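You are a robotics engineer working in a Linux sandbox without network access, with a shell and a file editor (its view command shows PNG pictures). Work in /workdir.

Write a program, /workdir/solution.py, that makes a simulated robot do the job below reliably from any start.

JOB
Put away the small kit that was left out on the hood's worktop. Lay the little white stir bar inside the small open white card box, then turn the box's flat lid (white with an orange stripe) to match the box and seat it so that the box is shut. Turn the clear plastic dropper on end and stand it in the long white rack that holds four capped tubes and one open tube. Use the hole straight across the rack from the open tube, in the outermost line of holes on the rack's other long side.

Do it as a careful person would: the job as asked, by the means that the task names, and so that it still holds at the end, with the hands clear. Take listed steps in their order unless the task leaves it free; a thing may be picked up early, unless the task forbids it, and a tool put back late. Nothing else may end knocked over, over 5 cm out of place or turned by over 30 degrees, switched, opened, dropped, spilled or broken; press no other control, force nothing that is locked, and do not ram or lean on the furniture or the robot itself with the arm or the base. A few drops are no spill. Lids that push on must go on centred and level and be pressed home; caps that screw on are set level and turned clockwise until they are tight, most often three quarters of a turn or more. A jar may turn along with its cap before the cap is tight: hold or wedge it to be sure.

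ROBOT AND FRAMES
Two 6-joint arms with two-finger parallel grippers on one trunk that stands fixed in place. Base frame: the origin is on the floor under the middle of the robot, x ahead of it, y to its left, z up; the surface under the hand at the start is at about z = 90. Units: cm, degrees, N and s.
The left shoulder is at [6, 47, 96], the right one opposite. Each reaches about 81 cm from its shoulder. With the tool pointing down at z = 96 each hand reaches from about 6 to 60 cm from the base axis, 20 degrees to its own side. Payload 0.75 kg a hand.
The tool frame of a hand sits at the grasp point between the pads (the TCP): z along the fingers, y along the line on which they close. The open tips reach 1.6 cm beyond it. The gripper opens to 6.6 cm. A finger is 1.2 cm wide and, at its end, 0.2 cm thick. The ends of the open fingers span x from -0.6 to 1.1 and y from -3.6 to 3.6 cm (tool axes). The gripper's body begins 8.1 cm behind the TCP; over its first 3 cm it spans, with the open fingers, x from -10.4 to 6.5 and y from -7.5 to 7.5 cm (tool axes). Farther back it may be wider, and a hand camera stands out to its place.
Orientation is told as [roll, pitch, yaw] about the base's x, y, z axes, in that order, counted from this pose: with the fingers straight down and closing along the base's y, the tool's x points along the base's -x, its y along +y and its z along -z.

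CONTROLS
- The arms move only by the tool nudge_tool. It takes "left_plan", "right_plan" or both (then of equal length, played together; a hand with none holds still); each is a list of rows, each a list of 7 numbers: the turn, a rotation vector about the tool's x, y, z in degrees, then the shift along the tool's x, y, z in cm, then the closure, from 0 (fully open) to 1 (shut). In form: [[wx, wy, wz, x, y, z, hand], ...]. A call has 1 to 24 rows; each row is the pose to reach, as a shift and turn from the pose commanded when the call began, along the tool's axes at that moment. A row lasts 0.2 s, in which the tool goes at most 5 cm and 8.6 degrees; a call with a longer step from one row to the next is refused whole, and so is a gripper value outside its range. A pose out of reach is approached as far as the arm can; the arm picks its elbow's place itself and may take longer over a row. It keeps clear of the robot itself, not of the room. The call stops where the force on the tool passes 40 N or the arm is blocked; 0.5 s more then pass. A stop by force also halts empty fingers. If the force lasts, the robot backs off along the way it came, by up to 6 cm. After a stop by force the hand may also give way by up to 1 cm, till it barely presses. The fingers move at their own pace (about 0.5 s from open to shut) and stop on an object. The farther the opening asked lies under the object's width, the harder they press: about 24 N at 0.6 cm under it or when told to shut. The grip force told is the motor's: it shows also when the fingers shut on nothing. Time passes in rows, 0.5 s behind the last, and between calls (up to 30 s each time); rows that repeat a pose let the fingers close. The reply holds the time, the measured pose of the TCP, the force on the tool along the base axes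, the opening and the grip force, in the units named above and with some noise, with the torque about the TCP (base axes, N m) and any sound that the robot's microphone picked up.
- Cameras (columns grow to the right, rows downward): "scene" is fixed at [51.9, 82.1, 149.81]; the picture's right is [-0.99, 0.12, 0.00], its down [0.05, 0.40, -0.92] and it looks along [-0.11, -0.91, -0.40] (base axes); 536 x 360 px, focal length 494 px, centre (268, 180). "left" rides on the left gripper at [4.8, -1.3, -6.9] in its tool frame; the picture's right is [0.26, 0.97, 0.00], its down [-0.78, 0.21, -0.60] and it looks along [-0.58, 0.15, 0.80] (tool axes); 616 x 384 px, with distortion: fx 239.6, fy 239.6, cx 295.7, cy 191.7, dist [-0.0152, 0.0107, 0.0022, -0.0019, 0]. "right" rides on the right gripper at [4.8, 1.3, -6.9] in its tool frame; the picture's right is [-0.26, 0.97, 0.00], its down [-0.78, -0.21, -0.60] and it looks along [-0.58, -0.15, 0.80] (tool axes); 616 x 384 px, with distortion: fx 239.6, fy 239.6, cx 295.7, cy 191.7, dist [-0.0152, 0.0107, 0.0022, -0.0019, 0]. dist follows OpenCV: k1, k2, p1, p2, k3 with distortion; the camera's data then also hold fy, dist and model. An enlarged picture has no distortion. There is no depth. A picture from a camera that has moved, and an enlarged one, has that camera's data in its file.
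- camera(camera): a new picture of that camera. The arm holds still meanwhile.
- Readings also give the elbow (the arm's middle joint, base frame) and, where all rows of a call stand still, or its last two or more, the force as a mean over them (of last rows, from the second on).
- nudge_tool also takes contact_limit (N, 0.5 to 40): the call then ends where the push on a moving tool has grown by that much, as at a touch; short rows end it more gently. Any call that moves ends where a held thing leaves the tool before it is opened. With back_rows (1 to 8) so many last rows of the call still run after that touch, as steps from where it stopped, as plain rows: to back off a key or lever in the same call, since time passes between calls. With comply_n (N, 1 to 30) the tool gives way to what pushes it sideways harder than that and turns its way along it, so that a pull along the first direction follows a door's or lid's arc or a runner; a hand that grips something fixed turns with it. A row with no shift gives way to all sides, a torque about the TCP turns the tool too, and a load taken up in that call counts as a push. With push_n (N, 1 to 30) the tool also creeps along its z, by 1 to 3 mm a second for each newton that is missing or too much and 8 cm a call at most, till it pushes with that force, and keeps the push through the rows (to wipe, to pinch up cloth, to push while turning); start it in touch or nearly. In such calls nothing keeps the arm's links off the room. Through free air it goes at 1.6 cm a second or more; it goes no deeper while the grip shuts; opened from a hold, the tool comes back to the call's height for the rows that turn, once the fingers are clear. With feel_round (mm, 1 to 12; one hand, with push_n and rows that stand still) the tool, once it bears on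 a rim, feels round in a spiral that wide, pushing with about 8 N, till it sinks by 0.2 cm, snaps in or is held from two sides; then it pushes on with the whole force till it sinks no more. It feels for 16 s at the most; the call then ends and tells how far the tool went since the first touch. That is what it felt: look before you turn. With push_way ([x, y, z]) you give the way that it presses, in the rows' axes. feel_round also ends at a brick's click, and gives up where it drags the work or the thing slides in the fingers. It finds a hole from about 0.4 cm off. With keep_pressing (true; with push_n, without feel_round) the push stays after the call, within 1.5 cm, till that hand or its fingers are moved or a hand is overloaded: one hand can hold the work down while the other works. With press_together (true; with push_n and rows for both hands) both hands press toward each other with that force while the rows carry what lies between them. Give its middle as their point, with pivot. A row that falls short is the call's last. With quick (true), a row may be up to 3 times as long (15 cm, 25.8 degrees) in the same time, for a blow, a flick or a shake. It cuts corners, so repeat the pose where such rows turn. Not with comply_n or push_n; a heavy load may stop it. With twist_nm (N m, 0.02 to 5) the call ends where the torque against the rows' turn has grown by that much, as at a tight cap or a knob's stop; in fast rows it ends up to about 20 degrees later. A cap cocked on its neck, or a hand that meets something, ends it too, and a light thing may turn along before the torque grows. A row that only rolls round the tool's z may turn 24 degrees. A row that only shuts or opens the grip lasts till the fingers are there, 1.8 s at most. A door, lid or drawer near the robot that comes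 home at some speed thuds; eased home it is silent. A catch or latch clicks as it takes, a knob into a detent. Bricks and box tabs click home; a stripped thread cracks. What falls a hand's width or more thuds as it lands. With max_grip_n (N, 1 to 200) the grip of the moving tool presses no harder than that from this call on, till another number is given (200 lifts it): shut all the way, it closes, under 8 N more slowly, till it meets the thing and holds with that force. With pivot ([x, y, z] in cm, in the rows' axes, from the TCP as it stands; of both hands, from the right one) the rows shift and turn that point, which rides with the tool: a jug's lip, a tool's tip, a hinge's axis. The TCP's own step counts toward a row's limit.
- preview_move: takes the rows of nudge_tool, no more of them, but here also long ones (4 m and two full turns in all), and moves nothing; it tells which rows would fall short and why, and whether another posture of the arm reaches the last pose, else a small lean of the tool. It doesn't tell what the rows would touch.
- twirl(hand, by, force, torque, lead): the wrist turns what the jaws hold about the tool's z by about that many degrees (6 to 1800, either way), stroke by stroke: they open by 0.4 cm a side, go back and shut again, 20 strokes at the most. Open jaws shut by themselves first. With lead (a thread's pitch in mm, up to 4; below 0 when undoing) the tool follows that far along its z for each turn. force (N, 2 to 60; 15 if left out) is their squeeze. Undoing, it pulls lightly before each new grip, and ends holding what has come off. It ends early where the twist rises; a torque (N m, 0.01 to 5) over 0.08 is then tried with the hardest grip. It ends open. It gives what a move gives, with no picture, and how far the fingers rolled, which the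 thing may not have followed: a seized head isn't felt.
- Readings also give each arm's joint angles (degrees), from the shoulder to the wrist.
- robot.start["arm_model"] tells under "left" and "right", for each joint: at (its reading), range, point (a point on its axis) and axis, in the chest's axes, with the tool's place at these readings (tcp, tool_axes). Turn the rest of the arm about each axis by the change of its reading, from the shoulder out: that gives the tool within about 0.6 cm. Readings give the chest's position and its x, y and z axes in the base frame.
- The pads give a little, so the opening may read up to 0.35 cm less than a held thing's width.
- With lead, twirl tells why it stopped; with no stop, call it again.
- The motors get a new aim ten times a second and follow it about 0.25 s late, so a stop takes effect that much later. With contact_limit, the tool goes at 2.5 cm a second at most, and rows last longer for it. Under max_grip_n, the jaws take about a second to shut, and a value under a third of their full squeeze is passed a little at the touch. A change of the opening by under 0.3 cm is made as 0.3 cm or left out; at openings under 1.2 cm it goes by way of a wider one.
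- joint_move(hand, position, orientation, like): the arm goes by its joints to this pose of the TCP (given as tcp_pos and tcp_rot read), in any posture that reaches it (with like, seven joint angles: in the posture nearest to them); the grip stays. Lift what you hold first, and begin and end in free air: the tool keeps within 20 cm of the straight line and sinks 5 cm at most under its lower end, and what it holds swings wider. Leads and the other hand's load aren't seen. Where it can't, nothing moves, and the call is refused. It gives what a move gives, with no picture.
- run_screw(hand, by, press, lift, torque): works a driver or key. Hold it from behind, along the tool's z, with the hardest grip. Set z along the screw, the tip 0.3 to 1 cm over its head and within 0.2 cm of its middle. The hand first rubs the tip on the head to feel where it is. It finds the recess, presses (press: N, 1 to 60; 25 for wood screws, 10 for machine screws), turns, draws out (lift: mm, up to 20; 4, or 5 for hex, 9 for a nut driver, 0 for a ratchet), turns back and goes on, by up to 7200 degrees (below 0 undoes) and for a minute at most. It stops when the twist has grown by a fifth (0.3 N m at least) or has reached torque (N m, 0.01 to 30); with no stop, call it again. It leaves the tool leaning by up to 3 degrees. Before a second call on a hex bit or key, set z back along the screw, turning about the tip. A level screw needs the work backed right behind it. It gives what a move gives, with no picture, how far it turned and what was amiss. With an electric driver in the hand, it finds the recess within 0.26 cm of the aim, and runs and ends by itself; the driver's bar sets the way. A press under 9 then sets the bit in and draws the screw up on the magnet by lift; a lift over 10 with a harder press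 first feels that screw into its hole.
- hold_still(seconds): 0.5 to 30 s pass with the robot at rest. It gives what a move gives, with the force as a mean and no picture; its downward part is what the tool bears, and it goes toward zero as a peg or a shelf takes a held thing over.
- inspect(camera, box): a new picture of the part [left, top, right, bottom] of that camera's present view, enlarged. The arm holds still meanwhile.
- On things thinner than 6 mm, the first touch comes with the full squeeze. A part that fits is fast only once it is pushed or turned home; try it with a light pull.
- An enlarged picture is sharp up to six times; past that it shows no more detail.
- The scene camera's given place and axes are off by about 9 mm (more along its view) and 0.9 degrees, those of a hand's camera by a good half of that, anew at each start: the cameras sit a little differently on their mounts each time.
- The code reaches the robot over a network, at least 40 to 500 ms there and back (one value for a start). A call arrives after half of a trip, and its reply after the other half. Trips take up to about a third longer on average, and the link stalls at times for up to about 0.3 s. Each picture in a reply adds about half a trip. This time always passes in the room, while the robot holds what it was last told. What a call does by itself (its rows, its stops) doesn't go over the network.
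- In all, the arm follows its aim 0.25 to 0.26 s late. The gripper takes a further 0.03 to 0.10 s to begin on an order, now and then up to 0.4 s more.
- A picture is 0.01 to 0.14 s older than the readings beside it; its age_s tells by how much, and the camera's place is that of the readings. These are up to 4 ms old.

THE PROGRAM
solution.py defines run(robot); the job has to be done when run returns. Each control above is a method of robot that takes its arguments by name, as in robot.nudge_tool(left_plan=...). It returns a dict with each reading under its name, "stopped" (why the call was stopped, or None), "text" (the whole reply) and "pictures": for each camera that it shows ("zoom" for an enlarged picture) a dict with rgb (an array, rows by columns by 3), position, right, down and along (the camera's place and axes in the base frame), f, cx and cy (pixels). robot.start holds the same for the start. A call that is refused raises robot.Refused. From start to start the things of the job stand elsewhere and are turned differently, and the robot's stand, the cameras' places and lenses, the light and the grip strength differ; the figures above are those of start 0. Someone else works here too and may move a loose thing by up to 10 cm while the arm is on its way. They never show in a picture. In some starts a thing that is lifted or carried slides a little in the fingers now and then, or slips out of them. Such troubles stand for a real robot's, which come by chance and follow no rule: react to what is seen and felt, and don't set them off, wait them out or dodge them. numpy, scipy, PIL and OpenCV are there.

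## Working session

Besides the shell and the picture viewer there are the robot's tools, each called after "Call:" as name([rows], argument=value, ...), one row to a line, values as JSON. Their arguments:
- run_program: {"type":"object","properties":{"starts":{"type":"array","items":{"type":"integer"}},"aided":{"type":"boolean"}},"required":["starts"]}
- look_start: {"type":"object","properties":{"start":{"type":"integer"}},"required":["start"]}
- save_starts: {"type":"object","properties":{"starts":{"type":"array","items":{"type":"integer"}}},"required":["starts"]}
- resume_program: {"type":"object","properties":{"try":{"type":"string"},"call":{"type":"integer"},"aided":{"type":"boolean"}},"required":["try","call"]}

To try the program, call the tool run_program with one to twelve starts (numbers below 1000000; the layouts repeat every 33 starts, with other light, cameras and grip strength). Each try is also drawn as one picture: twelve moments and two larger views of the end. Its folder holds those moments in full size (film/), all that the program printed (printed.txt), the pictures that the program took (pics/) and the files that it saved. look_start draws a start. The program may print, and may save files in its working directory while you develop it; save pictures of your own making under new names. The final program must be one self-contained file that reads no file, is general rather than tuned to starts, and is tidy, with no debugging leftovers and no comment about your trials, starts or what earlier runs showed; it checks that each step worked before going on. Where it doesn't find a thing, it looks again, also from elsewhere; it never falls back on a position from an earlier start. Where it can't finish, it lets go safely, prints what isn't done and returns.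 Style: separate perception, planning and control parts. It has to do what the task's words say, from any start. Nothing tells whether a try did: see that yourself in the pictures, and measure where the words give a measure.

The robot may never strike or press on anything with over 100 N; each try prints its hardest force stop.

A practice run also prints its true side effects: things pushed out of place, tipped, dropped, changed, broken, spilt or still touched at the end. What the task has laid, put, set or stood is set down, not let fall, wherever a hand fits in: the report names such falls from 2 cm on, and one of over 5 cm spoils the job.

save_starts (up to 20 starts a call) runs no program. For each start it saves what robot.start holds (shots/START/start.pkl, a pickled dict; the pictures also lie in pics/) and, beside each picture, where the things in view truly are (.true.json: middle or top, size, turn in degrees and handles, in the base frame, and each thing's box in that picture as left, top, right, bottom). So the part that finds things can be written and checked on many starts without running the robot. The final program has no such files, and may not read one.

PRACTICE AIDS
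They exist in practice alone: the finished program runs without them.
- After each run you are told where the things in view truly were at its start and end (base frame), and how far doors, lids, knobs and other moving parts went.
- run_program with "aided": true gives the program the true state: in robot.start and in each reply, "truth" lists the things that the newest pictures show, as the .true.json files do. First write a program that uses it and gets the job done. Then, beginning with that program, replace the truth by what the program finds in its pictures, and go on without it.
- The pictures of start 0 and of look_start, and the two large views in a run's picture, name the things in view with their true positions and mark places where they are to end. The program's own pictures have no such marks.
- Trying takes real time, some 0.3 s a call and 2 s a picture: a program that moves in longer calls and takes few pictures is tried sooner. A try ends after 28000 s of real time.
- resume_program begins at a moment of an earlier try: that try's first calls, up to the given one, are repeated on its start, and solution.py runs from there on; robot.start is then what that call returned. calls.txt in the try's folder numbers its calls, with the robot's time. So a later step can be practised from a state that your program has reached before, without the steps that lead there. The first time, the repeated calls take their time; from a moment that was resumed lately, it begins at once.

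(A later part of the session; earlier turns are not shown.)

```bash
cd /workdir && cat src/p3_shapes.py
```

```text
# ----------------------------------------------------------------------------------------------
# Perception 2: what the things look like, and how they are found and measured in one picture
# ----------------------------------------------------------------------------------------------

TABLE = 90.0
X, Y = np.eye(3)[:2]


def flat(x, y, yaw, lift=0.0):
    """The pose of a thing that lies level, its underside `lift` above the worktop."""
    return pose(turn(2, yaw), np.stack(np.broadcast_arrays(x, y, TABLE + lift), -1))


def row(start, end, count=4):
    return np.linspace(start, end, count)


def ring(radius, first=0.0, last=330.0, count=12):
    return radius * turn(2, np.linspace(first, last, count))[:, :2, 0]


def sides(length, width):
    """The four sides of a rectangle: middle, half the side as a vector, outward direction."""
    return [(out * np.dot(abs(out), [length, width, 0]) / 2,
             np.cross(UP, out) * np.dot(abs(out), [width, length, 0]) / 2, out)
            for out in (X, Y, -X, -Y)]


class Solid(NamedTuple):
    """An upright block, its sides rounded out by a radius that runs from its foot to its top."""
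    foot: np.ndarray
    size: tuple
    radius: tuple = (0.0, 0.0)
    margin: float = 0.0

    def distance(self, points):
        local = (points - self.foot[:3, 3]) @ self.foot[:3, :3]
        beyond = abs(local[..., :2]) - np.array(self.size[:2]) / 2
        side = (np.linalg.norm(np.maximum(beyond, 0), axis=-1) + np.minimum(beyond.max(-1), 0)
                - np.interp(local[..., 2], [0, self.size[2]], self.radius))
        over = local[..., 2] - self.size[2]
        return (np.hypot(np.maximum(side, 0), np.maximum(over, 0))
                + np.minimum(np.maximum(side, over), 0) - self.margin)

    def cloud(self, spacing=3.0):
        steps = [np.linspace(0, 1, 2 + int(s / spacing)) for s in self.size]
        points = (grid(*steps) - [0.5, 0.5, 0]) * self.size
        if max(self.radius):
            radii = np.interp(points[:, 2], [0, self.size[2]], self.radius)[:, None, None]
            points = points[:, None] + radii * np.c_[ring(1.0), np.zeros(12)]
        return apply(self.foot, points.reshape(-1, 3))


def block(T, x, y, z, radius=(0.0, 0.0), margin=0.0):
    """The solid that spans these ranges of frame T."""
    return Solid(T @ pose(None, [np.mean(x), np.mean(y), z[0]]), tuple(np.ptp([x, y, z], axis=1)),
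                 radius, margin)


class Probe(NamedTuple):
    """On a level plane through a thing, `inner` points outdo `outer` ones by about `contrast`."""
    channel: str
    height: float
    inner: np.ndarray
    outer: np.ndarray
    contrast: float


def side_probes(length, width, inset, outset, channel, height, contrast, centre=(0.0, 0.0)):
    """Probes along the sides of a rectangle, two to a long side."""
    probes = []
    for middle, half, out in sides(length, width):
        for part in ([(-0.8, -0.1), (0.1, 0.8)] if out[1] else [(-0.5, 0.5)]):
            line = (middle + row(*part)[:, None] * half)[:, :2] + centre
            probes.append(Probe(channel, height, line - inset * out[:2], line + outset * out[:2],
                                contrast))
    return probes


class Shape:
    """A thing's looks. Its frame lies in the middle of its underside, x along its length."""
    name, size, period, probes = "", (0.0, 0.0, 0.0), 180.0, []
    yaw_step, play, sure, lead = 5.0, 0.0, 0.45, np.zeros(3)

    def edges(self, eye):
        return []

    def corners(self):
        length, width, height = self.size
        return grid([-length / 2, length / 2], [-width / 2, width / 2], [0, height])

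    def solids(self, T):
        return [Solid(T, self.size, margin=0.2)]

    def cloud(self):
        return np.concatenate([solid.cloud(1.2) for solid in self.solids(np.eye(4))])


class Lid(Shape):
    name, size, period = "lid", (7.2, 4.2, 0.3), 360.0
    STRIPE, STRIPE_AT = (6.4, 1.0), 1.3
    probes = (side_probes(*STRIPE, 0.45, 0.7, "orange", 0.3, 25, (0, STRIPE_AT))
              + [p for p in side_probes(*size[:2], 0.45, 0.7, "bright", 0.3, 15)
                 if p.inner[:, 1].min() < 1])

    def edges(self, eye):
        top = self.size[2] * UP
        edges = [Edge(middle - half + top + self.STRIPE_AT * Y,
                      middle + half + top + self.STRIPE_AT * Y, out, "orange")
                 for middle, half, out in sides(*self.STRIPE)]
        for middle, half, out in sides(*self.size[:2]):
            seen = max(0.0, unit(eye - middle) @ out)
            level = top / 2 if seen else top
            edges.append(Edge(middle - 0.9 * half + level, middle + 0.9 * half + level, out,
                              slack=0.02 + 0.15 * seen))
        return edges


class Box(Shape):
    name, size = "box", (7.0, 4.0, 2.7)
    WALL = 0.3
    RIM = np.concatenate([
        middle + row(-0.8, 0.8, 7 + 6 * abs(int(out[1])))[:, None, None] * half + np.outer([0, -0.4, 0.45], out)
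        for middle, half, out in sides(6.7, 3.7)]) + size[2] * UP
    probes = (side_probes(6.7, 3.7, 0.0, 0.6, "bright", 2.7, 10)
              + side_probes(6.7, 3.7, 0.0, -0.5, "bright", 2.7, 10))

    def edges(self, eye):
        top, edges = self.size[2] * UP, []
        faces = [(eye - middle) @ out > 0 for middle, _, out in sides(*self.size[:2])]
        for i, (middle, half, out) in enumerate(sides(*self.size[:2])):
            inner = middle - self.WALL * out + top
            edges.append(Edge(inner - 0.7 * half, inner + 0.7 * half, -out, slack=0.04))
            if unit(eye - middle) @ out > 0.25:
                edges.append(Edge(middle - 0.8 * half, middle + 0.8 * half, out, slack=0.08))
            elif not faces[i]:
                edges.append(Edge(middle - 0.8 * half + top, middle + 0.8 * half + top, out))
            if faces[i] != faces[(i + 1) % 4]:
                corner = middle + half
                away = unit(np.cross(UP, corner - eye))
                edges.append(Edge(corner + 0.25 * top, corner + 0.9 * top,
                                  away * np.sign(away @ (out + unit(half))), slack=0.06))
        return edges

    def rim_vote(self, picture, T):
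        """How much the visible part of the open rim stands out near pose T; None if too little shows."""
        shifts = grid(row(-0.3, 0.3, 7), row(-0.3, 0.3, 7), [0])
        points = apply(T, self.RIM + shifts[:, None, None])
        shown = picture.shows(points).all((0, 2))
        bright = picture.sample(picture.channel("bright"), picture.project(points))[:, shown]
        excess = bright[..., 0] - bright[..., 1:].max(-1)
        return np.mean(excess / (abs(excess) + 10), axis=1).max() if shown.sum() >= 3 else None


class Rod(Shape):
    """A round thing about the x of its `axis` frame, with straight stretches and round ends."""
    axis, channel, stretches, ends = np.eye(4), "bright", [], []

    def edges(self, eye):
        eye, edges = apply(inverse(self.axis), eye), []
        across = unit(np.cross(X, eye))
        for start, end, radius in self.stretches:
            edges += [Edge(start * X + radius * out, end * X + radius * out, out, self.channel, 0.04)
                      for out in (across, -across)]
        for place, radius in self.ends:
            out = unit(np.cross(across, place * X - eye))
            out *= np.sign(out[0] * place)
            tip = place * X + radius * out
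            half = max(0.1, 0.35 * radius) * across
            edges.append(Edge(tip - half, tip + half, out, self.channel, 0.08, reach=2.0))
        return [edge.moved(self.axis) for edge in edges]


class Bar(Rod):
    name, size, axis = "stir bar", (3.8, 1.0, 1.0), pose(None, 0.5 * UP)
    stretches, ends = [(-1.3, 1.3, 0.5)], [(-1.4, 0.5), (1.4, 0.5)]
    probes = 2 * [Probe("bright", 0.5, row((s * 1.0, 0), (s * 1.5, 0), 2),
                        row((s * 2.6, -0.3), (s * 2.6, 0.3), 3), 35) for s in (-1, 1)] + [
        Probe("bright", 0.5, row((x - 0.4, 0), (x + 0.4, 0), 3),
              row((x - 0.4, y), (x + 0.4, y), 3), 35) for x in (-1.1, 0, 1.1) for y in (-1.05, 1.05)]


class Dropper(Rod):
    """Its tip lies toward +x."""
    name, size, period, channel = "dropper", (15.5, 1.3, 1.3), 360.0, "pale"
    axis, yaw_step, play = pose(turn(1, 1.7), 0.53 * UP), 2.5, 3.5
    stretches = [(-6.6, -4.2, 0.64), (-2.6, 0.0, 0.35), (0.0, 1.8, 0.32), (1.8, 3.6, 0.28),
                 (3.6, 5.4, 0.23), (5.4, 7.2, 0.18)]
    ends, TIP = [(-7.1, 0.6), (7.55, 0.15)], 7.7
    lead = apply(axis, TIP * X)
    probes = [Probe("pale", 0.55, row((start, s * inner), (end, s * inner), 6),
                    row((start, s * outer), (end, s * outer), 6), 10)
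              for start, end, inner, outer in [(-7.0, -5.6, 0.4, 1.2), (-5.4, -4.0, 0.4, 1.2),
                                               (-2.8, -0.2, 0.1, 0.8), (0.0, 2.6, 0.1, 0.8),
                                               (2.8, 4.8, 0.0, 0.65), (5.0, 7.0, 0.0, 0.55)]
              for s in (-1, 1)]
    probes += [Probe("pale", 0.55, row((-7.1, -0.3), (-7.1, 0.3)), row((-8.4, -0.3), (-8.4, 0.3)), 10),
               Probe("pale", 0.55, row((6.4, 0), (7.2, 0)), row((8.1, 0), (8.9, 0)), 6),
               Probe("pale", 0.55, grid([-4.6, -4.2], [-0.5, 0.5]), grid([-2.6, -2.2], [-0.6, 0.6]), 6)]

    def solids(self, T):
        return [block(T, (-7.75, -3.2), (-0.65, 0.65), (0, 1.4), margin=0.2),
                block(T, (-3.2, 7.75), (-0.4, 0.4), (0, 1.0), margin=0.2)]


class Rack(Shape):
    """The line of holes with the tubes lies toward +y."""
    name, size, period, yaw_step = "rack", (23.6, 8.3, 5.2), 360.0, 4.0
    PITCH, FLOOR, CAPS = 1.9, 0.5, {7: "red", 8: "blue", 9: "blue", 10: "red"}

    def __init__(self):
        self.probes, self.wires = [], []
        for column, colour in self.CAPS.items():
            cap = self.hole(column, 3)[:2]
            for first in (0, 180):
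                outer = cap + ring(1.6, first + 20, first + 160, 4)
                if colour == "blue":
                    outer = np.array([self.hole(c, 3)[:2] for c in (7, 10)])
                self.probes.append(Probe(colour, 9.9, cap + ring(0.55, first, first + 135, 4), outer, 60))
        top = self.size[2] - 0.05
        for column in np.arange(2.5, 10):
            self.wires.append(Edge(self.hole(column, -0.4, top), self.hole(column, 2.4, top), X,
                                   slack=0.05, ridge=0.3))
        for line, first in grid([-0.5, 0.5, 1.5, 2.5], [2.5, 6.0]):
            self.wires.append(Edge(self.hole(first, line, top), self.hole(first + 3.5, line, top), Y,
                                   slack=0.07, ridge=0.3))
        for wire in self.wires[::2] + self.wires[9::2]:
            line, beside = row(wire.start, wire.end, 5)[:, :2], 0.45 * wire.outward[:2]
            self.probes.append(Probe("bright", top, line, np.r_[line - beside, line + beside], 20))

    def hole(self, column, line, height=0.0):
        return np.array([(column - 5.5) * self.PITCH, (line - 1.5) * self.PITCH, height])

    def edges(self, eye):
        return self.wires

    def corners(self):
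        return np.r_[grid([-6, 10], [-4.2, 4.2], [5.2]), grid([0, 10], [3.8], [10.6])]

    def solids(self, T):
        return [Solid(T, self.size, margin=0.3), block(T, (-2, 10), (1.9, 3.8), (0, 10.6), margin=0.8)]

    def tubes(self, picture, T):
        """For each uncapped hole in the tubes' line, how much a pale upright band stands in it."""
        found = {}
        for column in set(range(12)) - set(self.CAPS):
            axis = apply(T, row(self.hole(column, 3, 5.4), self.hole(column, 3, 8.2), 12))
            points = axis + np.array([-0.95, -0.3, 0, 0.3, 0.95])[:, None, None] * T[:3, 0]
            facing = unit(np.cross(UP, picture.eye - axis[0])) @ T[:3, 0]
            if facing > 0.8 and picture.shows(points).all():
                pale = picture.sample(picture.channel("pale"), picture.project(points))
                found[column] = np.mean(np.tanh((pale[1:4].mean(0) - pale[[0, 4]].max(0)) / 30))
        return found


class Hood:
    """The hood's fixtures, placed by the flask of cyan liquid that stands on the hotplate."""
    WORK = np.array([[-15.0, 7.0], [15.0, 46.0]])
    LIQUID = np.concatenate([np.c_[ring(radius, 0, 350, 36), np.full(36, height)]
                             for radius, height in [(6.3, 10.3), (4.3, 18.7)]])

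    def __init__(self, T, doubt):
        self.pose, self.doubt = T, doubt

    @classmethod
    def likeness(cls, picture, T):
        """The area (cm2) of the flask's outline that is cyan, less the area that is not."""
        pixels = picture.project(apply(T, cls.LIQUID))
        pixels = pixels[pixels[:, 0] > NOWHERE]
        if len(pixels) < 3:
            return 0.0
        inside = np.zeros_like(picture.free, np.uint8)
        cv2.fillConvexPoly(inside, cv2.convexHull(np.rint(16 * pixels).astype(np.int32)), 1, shift=4)
        inside = (inside > 0) & (picture.free > 0)
        votes = np.clip((picture.channel("cyan")[inside] - 15) / 12, -0.7, 1)
        return votes.sum() / picture.scale(T[:3, 3] + 14 * UP) ** 2

    @classmethod
    def find(cls, pictures, doubt, near=None):
        """The hood as these pictures show it, or None."""
        def support(T):
            return sum(cls.likeness(picture, T) for picture in pictures)

        starts = [] if near is None else [near]
        for picture in pictures if near is None else []:
            for blob in blobs(picture, "cyan", 30, 200):
                x, y, _ = picture.at_height(blob.mean(0), TABLE + 14)
                starts += [flat(x, y, 0.0)] if 25 < x < 65 and abs(y) < 80 else []
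        fits = []
        for T in starts:
            for step in (3, 3, 1.5, 1.5, 0.7, 0.7, 0.3, 0.3):
                T = max(shifted(T, step * grid([0, -1, 1], [0, -1, 1], [0])), key=support)
            fits.append(T)
        best = max(fits, key=support, default=None)
        return cls(best, doubt) if fits and support(best) > 30 else None

    def area(self):
        return self.pose[:2, 3] + self.WORK

    def patches(self, with_rack):
        """Parts of the worktop, each as points, that one picture apiece can cover."""
        parts = [((-14, -1), (10, 25)), ((-14, -1), (25, 40)), ((-2, 11), (25, 40)), ((-2, 11), (10, 25))]
        patches = [grid(np.linspace(*x, 3), np.linspace(*y, 3), [0]) for x, y in parts]
        patches += [grid([14, 22], [11, 18, 25], [5, 10])] if with_rack else []
        return [apply(self.pose, patch) for patch in patches]

    def blanket(self, far, height):
        """A layer over the work area that stands for things not yet found."""
        return block(self.pose, (self.WORK[0, 0], far), self.WORK[:, 1], (0, height))

    def fixtures(self):
        """Hotplate, flask, thermometer and stand, then the hood's post and its sill."""
        T, axis = self.pose, (0, 0)
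        return [block(T, (-15.1, 8.7), (-7.9, 7.5), (0, 7.8), margin=0.8),
                block(T, axis, axis, (0, 10), (7.6, 7.6), 0.8),
                block(T, axis, axis, (10, 13), (6.6, 6.6), 1.2),
                block(T, axis, axis, (13, 25), (6.6, 2.2), 1.5),
                block(T, axis, axis, (25, 42), (2.2, 2.2), 1.5),
                block(T, (0, 9), (-1.5, 1.5), (33, 42), margin=1.5),
                block(T, (7.5, 7.5), axis, (0, 50), (0.8, 0.8), 1.5),
                block(T, (-19.4, -16.0), (40.5, 43.4), (0, 90), margin=1.5),
                block(T, (-23, -16), (-20, 60), (0, 0.6))]

    def solids(self):
        """The fixtures, and the other apparatus behind the rack and to both sides of the work."""
        T = self.pose
        others = [block(T, (24, 50), (-60, 100), (0, 80), margin=1.0),
                  block(T, (-16, 30), (-42, -19), (0, 36)),
                  block(T, (10, 30), (48, 100), (0, 16), margin=1.0)]
        return [s._replace(margin=s.margin + self.doubt) for s in self.fixtures() + others]


LID, BOX, BAR, DROPPER, RACK = Lid(), Box(), Bar(), Dropper(), Rack()


def share_shown(picture, shape, T):
    """The share of the shape's probes that the picture shows."""
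    points = [np.r_[probe.inner, probe.outer] for probe in shape.probes]
    return np.mean([picture.shows(apply(T, np.c_[p, np.full(len(p), probe.height)])).all()
                    for p, probe in zip(points, shape.probes)])


class Match(NamedTuple):
    """A place for a shape, the share of its probes that are in view there, and their mean vote."""
    pose: np.ndarray
    seen: float
    score: float


def spot(picture, shape, area, yaws, lift=0.0, handicap=None, benefit=0.1, step=0.15):
    """The best Match within `area` (two corners); a hidden probe's vote is `benefit`."""
    reach = int(np.ceil(max(np.linalg.norm(p.outer, axis=1).max() for p in shape.probes) / step)) + 1
    xs, ys = (low + step * np.arange(-reach, (high - low) / step + reach + 1)
              for low, high in np.transpose(area))
    floor = np.stack(np.meshgrid(xs, ys, indexing="ij"), -1)
    inside = np.s_[reach:-reach, reach:-reach]
    planes = {}
    for channel, height in {(p.channel, p.height) for p in shape.probes}:
        pixels = picture.project(np.dstack([floor, np.full(floor.shape[:2], TABLE + lift + height)]))
        values = cv2.GaussianBlur(picture.sample(picture.channel(channel), pixels), (0, 0), 0.6)
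        planes[channel, height] = np.where(picture.sample(picture.free, pixels, 0) > 0.99, values,
                                           np.float32(np.nan))
    rows, columns = floor[inside].shape[:2]
    handicap = 0.0 if handicap is None else handicap(floor[inside])

    def mean(plane, points):
        return sum(plane[i:i + rows, j:j + columns]
                   for i, j in reach + np.rint(points / step).astype(int)) / len(points)

    best, match, count = -np.inf, None, len(shape.probes)
    for yaw in yaws:
        back, total, seen = turn(2, yaw)[:2, :2].T, 0.0, 0.0
        for probe in shape.probes:
            plane = planes[probe.channel, probe.height]
            excess = mean(plane, probe.inner @ back) - mean(plane, probe.outer @ back)
            shown = np.isfinite(excess)
            vote = excess / (abs(excess) + np.float32(probe.contrast))
            total, seen = total + np.where(shown, vote, 0), seen + shown.astype(np.float32)
        merit = (total + benefit * (count - seen)) / count - handicap
        i = np.unravel_index(merit.argmax(), merit.shape)
        if merit[i] > best:
            best = merit[i]
            match = Match(flat(*floor[inside][i], yaw, lift), seen[i] / count, total[i] / max(seen[i], 1))
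    return match


def spot_near(picture, shape, T, slack, sweep=10.0):
    """The best Match within `slack` cm and `sweep` degrees of pose T."""
    centre, slack = T[:2, 3], max(slack, shape.play)
    yaws = heading(T[:, 0]) + np.linspace(-sweep, sweep, 1 + 2 * round(2 * sweep / shape.yaw_step))
    return spot(picture, shape, [centre - slack, centre + slack], yaws, T[2, 3] - TABLE,
                lambda xy: 0.04 * ((xy - centre) ** 2).sum(-1) / slack ** 2, benefit=0.6)


def trace(picture, shape, T, freedom, reaches=(0.3, 0.15)):
    """Measure the shape's edges near pose T, refitting T after each pass: (marks, pose)."""
    marks, first = Marks.join([]), T
    for reach in reaches:
        pixels = max(1.5, reach * float(picture.scale(T[:3, 3])))
        found = [measure_edge(picture, edge.moved(T), pixels * edge.reach)
                 for edge in shape.edges(apply(inverse(T), picture.eye))]
        marks = Marks.join([f[0] for f in found if f]).moved(inverse(T))
        T = fit_pose(marks, picture.pose, first, freedom)
    return marks, T


def scores(picture, shape, poses):
    """The mean vote of the shape's probes at each of these poses; a hidden probe's vote is small."""
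    total = 0.0
    for channel, height, inner, outer, contrast in shape.probes:
        points = np.r_[inner, outer]
        pixels = picture.project(apply(poses, np.c_[points, np.full(len(points), height)]))
        values = picture.sample(picture.channel(channel), pixels)
        excess = values[:, :len(inner)].mean(1) - values[:, len(inner):].mean(1)
        shown = (picture.sample(picture.free, pixels, outside=0) > 0.99).all(1)
        total = total + np.where(shown, excess / (abs(excess) + contrast), 0.25)
    return total / len(shape.probes)


def centred(held, pinched):
    """A held thing's pose in the tool's frame, once the fingers have drawn this point between them."""
    across = held[:3, np.argmax(abs(held[1, :2]))]
    axis = np.cross(across, Y * np.sign(across[1]))
    rotation = from_rotvec(np.degrees(axis[2]) * UP) @ held[:3, :3]
    return pose(rotation, apply(held, pinched) * [1, 0, 1] - rotation @ pinched)


def trace_held(picture, shape, held):
    """The pose of a thing between the fingers, near `held`; the picture is placed in the tool's frame."""
    marks, T = trace(picture, shape, held, [0.3, 0.03, 0.2, 0.5, 3.0, 1.0], (0.4, 0.25, 0.15))
    print("held", len(marks.sigma), difference(T, held).round(2), scores(picture, shape, np.array([held, T])))
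    return T


def finger_edges(opening):
    """The straight parts of the open fingers' outlines, in the tool's frame."""
    edges = []
    for s in (-1, 1):
        back, front, outer, back_root, outer_root = (
            np.array([x, s * (opening / 2 + y), z]) for x, y, z in
            [(-0.19, 0, 1.6), (0.8, 0, 1.6), (0.8, 0.19, 1.6), (-1.43, 0.34, -2), (1.33, 1.31, -1)])
        edges += [Edge(back, back_root, X, slack=0.005), Edge(back, front, -UP, slack=0.005),
                  Edge(outer, outer_root, -X, slack=0.005)]
    return edges


def trace_fingers(picture, mount, opening, search):
    """Marks of the fingers in the tool's frame; with `search` the mount may be a cm or two off."""
    placed, picture.pose, edges = picture.pose, mount, finger_edges(opening)
    zoom = picture.focal[0] / 240
    if search:
        shifts, support = grid(*[np.arange(-45, 46, 1.5) / 240] * 2), 0.0
        shade = np.log(picture.channel("bright") + 20)
        for edge in edges:
            _, plane, normal = edge_samples(picture, edge, 12)
            beside, on = (picture.sample(shade, picture.pixel(plane + shifts[:, None] + s * normal))
                          for s in (-0.01, 0.01))
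            support = support + np.clip(beside - on, 0, 0.7).sum(1)
        picture.pose = shifted(mount, -9.5 * mount[:3, :2] @ shifts[support.argmax()])
    for reach in (12, 6, 3, 2) if search else (3,):
        found = [measure_edge(picture, edge, reach * zoom, masked=False) for edge in edges]
        marks = Marks.join([f[0] for f in found if f and f[1] > 10])
        tool = fit_pose(marks, mount, mount @ inverse(picture.pose), [1, 1, 1, 0.3, 0.3, 0.3])
        picture.pose = inverse(tool) @ mount
    picture.pose = placed
    return marks
```

```bash
cd /workdir && cat src/p4_world.py src/p6_control.py
```

```text
# ----------------------------------------------------------------------------------------------
# Perception 3: one estimate of the arm's errors, the cameras' mounts and the things' places
# ----------------------------------------------------------------------------------------------

class View:
    """One standstill of the arm, with its joints as read; none for the fixed scene camera."""

    def __init__(self, joints=None):
        self.joints, self.wobble = joints, np.zeros(6)


class Stay:
    """One stay of a thing in one place."""

    def __init__(self, shape, T):
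        self.shape, self.pose, self.first, self.confirmed = shape, T, T, False


class Sighting(NamedTuple):
    view: View
    stay: Stay
    marks: Marks


def by_camera(slope, thing, camera):
    """Turn a derivative by the thing's twist into one by the camera's twist."""
    lever = np.radians(np.cross(thing[:3, 3] - camera[:3, 3], slope[:, :3]))
    return -np.c_[slope[:, :3], slope[:, 3:] + lever]


class Estimate:
    """Fits the joints' offsets and sag, both cameras' errors and all stays to all sightings."""
    OFFSET, SAG, MOUNT, SCENE = np.s_[0:6], np.s_[6:12], np.s_[12:18], np.s_[18:24]
    SPREAD = np.array([1.2, 1.2, 1.5, 2.5, 2.5, 3.0] + [0.01, 0.04, 0.1, 0.3, 0.5, 0.01]
                      + [0.5] * 6 + [0.7] * 3 + [0.6] * 3)
    WOBBLE = np.array([0.025] * 3 + [0.06] * 3)
    ROAM = np.array([3.0, 3.0, 10.0])

    def __init__(self, kinematics, hand_camera, scene_camera):
        self.kinematics, self.told_mount, self.told_scene = kinematics, hand_camera, scene_camera
        self.errors = np.zeros(len(self.SPREAD))
        self.scene = View()
        self.fingers = Marks.join([])
        self.sightings = []

    def true_joints(self, read, errors=None):
        errors = self.errors if errors is None else errors
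        return read + errors[self.OFFSET] + errors[self.SAG] * self.kinematics.gravity(read)

    def read_joints(self, true):
        read = true - self.errors[self.OFFSET]
        return read + true - self.true_joints(read)

    def mount(self, errors=None):
        return displaced(self.told_mount, (self.errors if errors is None else errors)[self.MOUNT])

    def cameras(self, views, errors=None):
        errors = self.errors if errors is None else errors
        joints = np.array([np.zeros(6) if v.joints is None else v.joints for v in views])
        poses = self.kinematics.forward(self.true_joints(joints, errors)) @ self.mount(errors)
        poses[[v.joints is None for v in views]] = displaced(self.told_scene, errors[self.SCENE])
        return displaced(poses, [v.wobble for v in views])

    def aim(self, picture):
        picture.pose = self.cameras([picture.view])[0]
        return picture

    def solve(self, softness=(30.0, 8.0, 3.0, 2.0, 2.0)):
        views = list(dict.fromkeys([self.scene] + [s.view for s in self.sightings]))
        stays = list(dict.fromkeys(s.stay for s in self.sightings))
        count = len(self.errors)
        spread = np.r_[self.SPREAD, np.tile(self.WOBBLE, len(views)), np.tile(self.ROAM, len(stays))]
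        at = {v: count + 6 * i + np.arange(6) for i, v in enumerate(views)}
        at.update({s: count + 6 * len(views) + 3 * i + np.arange(3) for i, s in enumerate(stays)})
        level = [0, 1, 5]
        for soft in softness:
            cameras, mount = self.cameras(views), self.mount()
            chain = np.stack([difference(self.cameras(views, self.errors + 1e-3 * e), cameras)
                              for e in np.eye(count)], -1) / 1e-3
            misfit, slope = self.fingers.residuals(mount, np.eye(4))
            terms = [(np.arange(count)[self.MOUNT], by_camera(slope, np.eye(4), mount), misfit)]
            for view, stay, marks in self.sightings:
                i = views.index(view)
                misfit, slope = marks.residuals(cameras[i], stay.pose)
                own = by_camera(slope, stay.pose, cameras[i])
                terms.append((np.r_[:count, at[view], at[stay]],
                              np.c_[own @ chain[i], own, slope[:, level]], misfit))
            state = np.concatenate([self.errors] + [v.wobble for v in views]
                                   + [difference(s.pose, s.first)[level] for s in stays])
            normal, gradient = np.diag(spread ** -2), state / spread ** 2
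            for index, slope, misfit in terms:
                weighted = slope.T / (1 + (misfit / soft) ** 2)
                normal[np.ix_(index, index)] += weighted @ slope
                gradient[index] += weighted @ misfit
            step = -np.linalg.solve(normal, gradient)
            self.errors = self.errors + step[:count]
            for view in views:
                view.wobble = view.wobble + step[at[view]]
            for stay in stays:
                stay.pose = displaced(stay.pose, step[at[stay]] @ np.eye(6)[level])


class World:
    """Where the things are, as far as the pictures have shown."""
    LEVEL = np.array([1.0, 1.0, 0.0, 0.0, 0.0, 6.0])

    def __init__(self, estimate, hood):
        self.estimate, self.hood = estimate, hood
        self.stays = {}
        self.missing = [LID, BOX, RACK, DROPPER, BAR]
        self.last_seen, self.refuted, self.extras = {}, [], []
        self.tube_votes = np.zeros(12)

    def pose(self, shape):
        if shape not in self.stays:
            raise Trouble(f"the {shape.name} is not where it was")
        return self.stays[shape].pose

    def put(self, shape, T):
        self.remove(shape)
        self.stays[shape] = Stay(shape, T)

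    def remove(self, shape):
        self.stays.pop(shape, None)
        self.missing = [other for other in self.missing if other is not shape]

    def lose(self, shape, near):
        self.remove(shape)
        self.missing.append(shape)
        self.last_seen[shape] = flat(*near[:2, 3], heading(near[:, 0]))

    def things(self, *but):
        return [solid for shape, stay in self.stays.items() if shape not in but
                for solid in shape.solids(stay.pose)]

    def solids(self, *but):
        """All that the arm has to keep clear of, save the given things."""
        solids = self.hood.solids() + self.things(*but) + self.extras
        if RACK in self.missing:
            solids.append(self.hood.blanket(26.0, 11.0))
        elif BOX in self.missing:
            solids.append(self.hood.blanket(15.0, 3.0))
        return solids

    def unhidden(self, picture, shape):
        """The picture without the parts that show other things."""
        others = self.hood.fixtures()
        for other, stay in self.stays.items():
            under = stay.pose[2, 3] < self.stays.get(shape, stay).pose[2, 3] - 1
            if other is not shape and not under:
                others += other.solids(stay.pose)
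        return self.estimate.aim(picture).without([solid.cloud() for solid in others])

    def slack(self, view):
        """How far from its expected place a thing may appear, for want of calibration."""
        views = {s.view for s in self.estimate.sightings}
        if view.joints is None:
            return 1.2 if view in views else 5.0
        return np.interp(len(views), [1, 2, 5], [5.0, 3.5, 1.2])

    def follow(self, picture, shapes=None, trusted=True):
        """Look for known things where they were, and return those that are seen.

        A trusted picture with a good view of a thing's place also tells that it has moved or gone.
        """
        fresh, movable, slack = [], [], self.slack(picture.view)
        for shape in [s for s in shapes or self.stays if s in self.stays]:
            stay, clear = self.stays[shape], self.unhidden(picture, shape)
            shown = share_shown(clear, shape, stay.pose)
            if shown < 0.3:
                continue
            match = spot_near(clear, shape, stay.pose, slack)
            if match.score > shape.sure and match.seen > (0.3 if slack < 2 else 0.6):
                tilt = 0.1 * slack
                marks, T = trace(clear, shape, match.pose, [0.4, 0.4, tilt, 6 * tilt, 6 * tilt, 3],
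                                 (0.35, 0.2, 0.15))
                fresh += [Sighting(picture.view, stay, marks)] if len(marks.sigma) >= 4 else []
                if trusted and match.seen > 0.65:
                    movable.append(stay)
                    stay.confirmed = True
                for column, vote in RACK.tubes(picture, T).items() if shape is RACK else []:
                    self.tube_votes[column] += vote
            elif trusted and shown > 0.65 and match.score * match.seen < 0.8 * shape.sure * shown:
                self.lose(shape, stay.pose)
                self.refuted += [] if stay.confirmed else [(shape, stay.pose[:2, 3])]
        return [s.stay.shape for s in self.absorb(picture, fresh, movable)] if fresh else []

    def absorb(self, picture, fresh, movable):
        """Add sightings to the estimate. One that stands apart starts a new stay, or is left out."""
        old, kept = self.estimate.sightings, []
        self.estimate.sightings = old + fresh
        self.estimate.solve()
        self.estimate.aim(picture)
        for view, stay, marks in fresh:
            own, corners = fit_pose(marks, picture.pose, stay.pose, self.LEVEL), stay.shape.corners()
            apart = np.linalg.norm(apply(own, corners) - apply(stay.pose, corners), axis=1).max()
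            if apart < 0.15 + 3.0 / picture.scale(own[:3, 3]):
                kept.append(Sighting(view, stay, marks))
            elif stay in movable:
                self.put(stay.shape, own)
                kept.append(Sighting(view, self.stays[stay.shape], marks))
        self.estimate.sightings = old + kept
        self.estimate.solve((3.0, 2.0, 2.0))
        self.estimate.aim(picture)
        return kept

    def candidate(self, clear, shape):
        """The likeliest place of a missing thing in one picture."""
        area = self.hood.area() + [[-4, -3], [10 if shape is RACK else 4, 8]]
        solids = self.hood.fixtures()[:1] + self.things(shape)
        wrong = [place for other, place in self.refuted if other is shape]

        def handicap(xy):
            points = np.dstack([xy, np.full(xy.shape[:2], TABLE + 0.1)])
            taken = np.min([solid.distance(points) + solid.margin for solid in solids], axis=0) < 0.3
            return taken + sum(0.25 * (np.linalg.norm(xy - place, axis=2) < 2.5) for place in wrong)

        return spot(clear, shape, area, np.arange(0, shape.period, shape.yaw_step),
                    handicap=handicap, step=0.18).pose

    def search(self, pictures, shapes=None):
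        """Take up those missing things on which the pictures agree."""
        for shape in [s for s in shapes or self.missing if s in self.missing]:
            clears, best = [self.unhidden(picture, shape) for picture in pictures], (0.05, None)
            for T in [self.candidate(clear, shape) for clear in clears]:
                matches = [spot_near(c, shape, T, self.slack(c.view), 6.0) for c in clears]
                votes = [m.seen ** 2 * (m.score - shape.sure) for m in matches]
                if sum(votes) > best[0] and max(m.seen for m in matches) > 0.6:
                    best = (sum(votes), matches[np.argmax(votes)].pose, np.argsort(votes)[::-1])
            if best[1] is not None:
                self.put(shape, best[1])
                for i in best[2]:
                    self.follow(pictures[i], [shape], trusted=False)

    def open_tube(self):
        """The rack's column that holds the open tube, or None while that is unclear."""
        second, first = np.argsort(self.tube_votes)[-2:]
        return first if self.tube_votes[first] > max(self.tube_votes[second], 0) + 0.6 else None
# ----------------------------------------------------------------------------------------------
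# Control: making a soft arm with friction go where it is meant to
# ----------------------------------------------------------------------------------------------

def read_pose(reading, side):
    rotation = Rotation.from_euler("xyz", reading[side + "_tcp_rot"], degrees=True).as_matrix()
    return pose(rotation @ DOWN, reading[side + "_tcp_pos"])


class Friction:
    """Learns how far each joint's command must lead it: a middle, plus or minus a dead band."""

    def __init__(self, kinematics):
        self.kinematics = kinematics
        self.state = np.array([0, -0.9, 0.2, 0, -0.2, 0] + [0.15, 1.1, 0.45, 0.3, 0.35, 0.25])
        self.doubt = np.diag(np.array([0.2, 0.5, 0.4, 0.3, 0.3, 0.3]
                                      + [0.1, 0.4, 0.2, 0.15, 0.15, 0.15]) ** 2)

    def lead(self, ways):
        return self.state[:6] + ways * self.state[6:]

    def learn(self, command, before, after, ways):
        moved = after - before
        self.doubt[:6, :6] += np.diag((0.04 + 0.004 * np.minimum(abs(moved), 40)) ** 2)
        surprise = command - after - self.lead(ways)
        told = (ways != 0) & ((moved * ways > 0.3) | (surprise * ways > 0))
        here = self.kinematics.forward(after)
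        slope = difference(self.kinematics.forward(after + 0.01 * np.eye(6)), here).T / 0.01
        jitter = np.linalg.pinv(slope) * [0.07, 0.07, 0.07, 0.1, 0.1, 0.1]
        noise = (jitter @ jitter.T + 0.01 * np.eye(6))[np.ix_(told, told)]
        model = np.c_[np.eye(6), np.diag(ways)][told]
        gain = self.doubt @ model.T @ np.linalg.inv(model @ self.doubt @ model.T + noise)
        self.state = self.state + gain @ np.clip(surprise[told], -1.5, 1.5)
        self.doubt = self.doubt - gain @ model @ self.doubt


class Arm:
    """One arm, moved in true joint angles and true poses as far as the estimate knows them."""

    def __init__(self, robot, estimate):
        self.robot, self.estimate, self.kinematics = robot, estimate, estimate.kinematics
        self.side = self.kinematics.side
        self.friction = Friction(self.kinematics)
        self.reading = robot.start
        self.closure = 0.0
        self.command = read_pose(self.reading, self.side)

    @property
    def read(self):
        told = self.kinematics.joints(self.reading)
        solved = self.kinematics.solve(read_pose(self.reading, self.side), flip=told[4] < 0)
        return solved if (abs(solved - told) < 1.5).all() else told

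    @property
    def joints(self):
        return self.estimate.true_joints(self.read)

    @property
    def tool(self):
        return self.kinematics.forward(self.joints)

    @property
    def opening(self):
        return self.reading[self.side + "_width"]

    def call(self, control, **arguments):
        """Use one of the robot's controls; Trouble if it is refused or stops short."""
        try:
            self.reading = getattr(self.robot, control)(**arguments)
        except self.robot.Refused as refusal:
            raise Trouble(f"a move was refused ({refusal})") from refusal
        if self.reading["stopped"] or "out of reach" in self.reading["text"]:
            self.command = self.kinematics.forward(self.read + self.friction.lead(0))
            raise Trouble(f"a move was cut short ({self.reading['stopped'] or 'out of reach'})")

    def synchronise(self):
        """Command the pose that holds the arm where it is, so that the command is known."""
        self.command = self.kinematics.forward(self.read + self.friction.lead(0))
        angles = Rotation.from_matrix(self.command[:3, :3] @ DOWN).as_euler("xyz", degrees=True)
        self.call("joint_move", hand=self.side, position=self.command[:3, 3].tolist(),
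                  orientation=angles.tolist(), like=list(self.reading[self.side + "_joint angles"]))

    def send(self, poses, **options):
        """Play commanded tool poses as rows."""
        for first in range(0, len(poses), 24):
            part = poses[first:first + 24]
            steps = difference(inverse(self.command) @ part, np.eye(4))
            rows = np.c_[steps[:, 3:], steps[:, :3], np.full(len(part), self.closure)].tolist()
            self.call("nudge_tool", **{self.side + "_plan": rows}, **options)
            self.command = part[-1]

    def follow(self, way, pace=2.5, learn=True, corners=True):
        """Go through these postures, about `pace` cm to a row, leading each joint's friction."""
        before = last = self.read
        ways, postures = np.zeros(6), []
        for goal in self.estimate.read_joints(np.asarray(way)):
            step = difference(*self.kinematics.forward([goal, last]))
            length = max(np.linalg.norm(step[:3]), 0.4 * np.linalg.norm(step[3:]),
                         0.5 * abs(goal - last) @ SWING)
            ways = np.where(abs(goal - last) > 0.08, np.sign(goal - last), 0.0)
            postures += postures[-1:] if corners else []
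            postures += list(np.linspace(last, goal, 2 + int(length / pace))[1:]
                             + self.friction.lead(ways))
            last = goal
        poses = [self.command]
        for goal in self.kinematics.forward(postures + postures[-1:]):
            step = difference(goal, poses[-1])
            count = 1 + int(max(np.linalg.norm(step[:3]) / 4.5, np.linalg.norm(step[3:]) / 8))
            poses += list(displaced(poses[-1], np.arange(1, count + 1)[:, None] / count * step))
        self.send(np.array(poses[1:]))
        if learn:
            self.friction.learn(postures[-1], before, self.read, ways)

    def line(self, goal, pace=0.8, learn=True):
        """Go straight to a tool pose."""
        step = difference(goal, self.tool)
        count = 1 + int(np.linalg.norm(step[:3]) / 2.5)
        way = self.kinematics.solve(
            displaced(self.tool, np.arange(1, count + 1)[:, None] / count * step))
        if not np.isfinite(way).all() or abs(way[0] - self.joints).max() > 45:
            raise Trouble("a straight move is out of reach")
        self.follow(way, pace, learn, corners=False)

    def miss(self, goal, point=TIPS):
        """How far a point of the tool is from its place in the goal pose, and the turn left."""
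        return np.r_[apply(goal, point) - apply(self.tool, point), difference(goal, self.tool)[3:]]

    def settle(self, goal, within=0.08, point=TIPS, tries=5):
        """Go to a pose and correct until the point is there, above all sideways."""
        for _ in range(tries):
            self.line(goal)
            miss = self.miss(goal, point)
            if np.linalg.norm(miss[:3] * [1, 1, 0.3]) < within and np.linalg.norm(miss[3:]) < 1.0:
                return

    def touch(self, goal, way, point=TIPS, beyond=1.0):
        """Creep along `way` through the goal until something bears; the height left above the goal."""
        for depth in np.arange(-0.25, beyond, 0.25):
            before = self.miss(goal, point)[2]
            self.line(shifted(goal, depth * way), pace=0.4, learn=False)
            if depth > 0 and self.miss(goal, point)[2] - before < 0.08:
                break
        return -self.miss(goal, point)[2]

    def rise(self, height):
        """Go straight up, or as near to that as the arm reaches, and take up a known command there."""
        for way in (UP, unit(UP - self.tool[:3, 2]), -self.tool[:3, 2]):
            if np.isfinite(self.kinematics.solve(shifted(self.tool, 1.3 * height * way))).all():
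                self.line(shifted(self.tool, height * way), learn=False)
                break
        self.synchronise()

    def relax(self):
        """Stop pressing, without moving."""
        self.line(self.tool, learn=False)

    def grip(self, opening, force=None):
        """Move the fingers and wait for them."""
        self.closure = float(np.clip(1 - opening / FULL_OPENING, 0, 1))
        self.send(np.repeat(self.command[None], 5, axis=0), **({"max_grip_n": force} if force else {}))


class Cameras:
    """The pictures of one arm's hand camera and of the scene camera."""

    def __init__(self, robot, estimate):
        self.robot, self.estimate, self.side = robot, estimate, estimate.kinematics.side

    def hand(self):
        picture = Picture(self.robot.camera(camera=self.side)["pictures"][self.side])
        picture.view = View(self.estimate.kinematics.solve(picture.told @ inverse(self.estimate.told_mount)))
        return self.estimate.aim(picture)

    def scene(self):
        picture = Picture(self.robot.camera(camera="scene")["pictures"]["scene"])
        picture.view = self.estimate.scene
        return self.estimate.aim(picture)

    def closer(self, picture, points, pad=14):
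        """An enlarged picture of the part that shows these points; None if that gains little."""
        pixels, size = picture.project(points), np.array([picture.width, picture.height])
        low, high = np.clip([pixels.min(0) - pad, pixels.max(0) + pad], 0, size)
        half = size / 2 * max(1 / 6, *((high - low) / size))
        if half[0] > size[0] / 3 or (high <= low).any():
            return None
        middle = np.clip((low + high) / 2, half, size - half)
        reply = self.robot.inspect(camera="scene" if picture.view.joints is None else self.side,
                                   box=[int(v) for v in np.r_[middle - half, middle + half]])
        enlarged = Picture(reply["pictures"]["zoom"])
        enlarged.view = picture.view
        return self.estimate.aim(enlarged)
```

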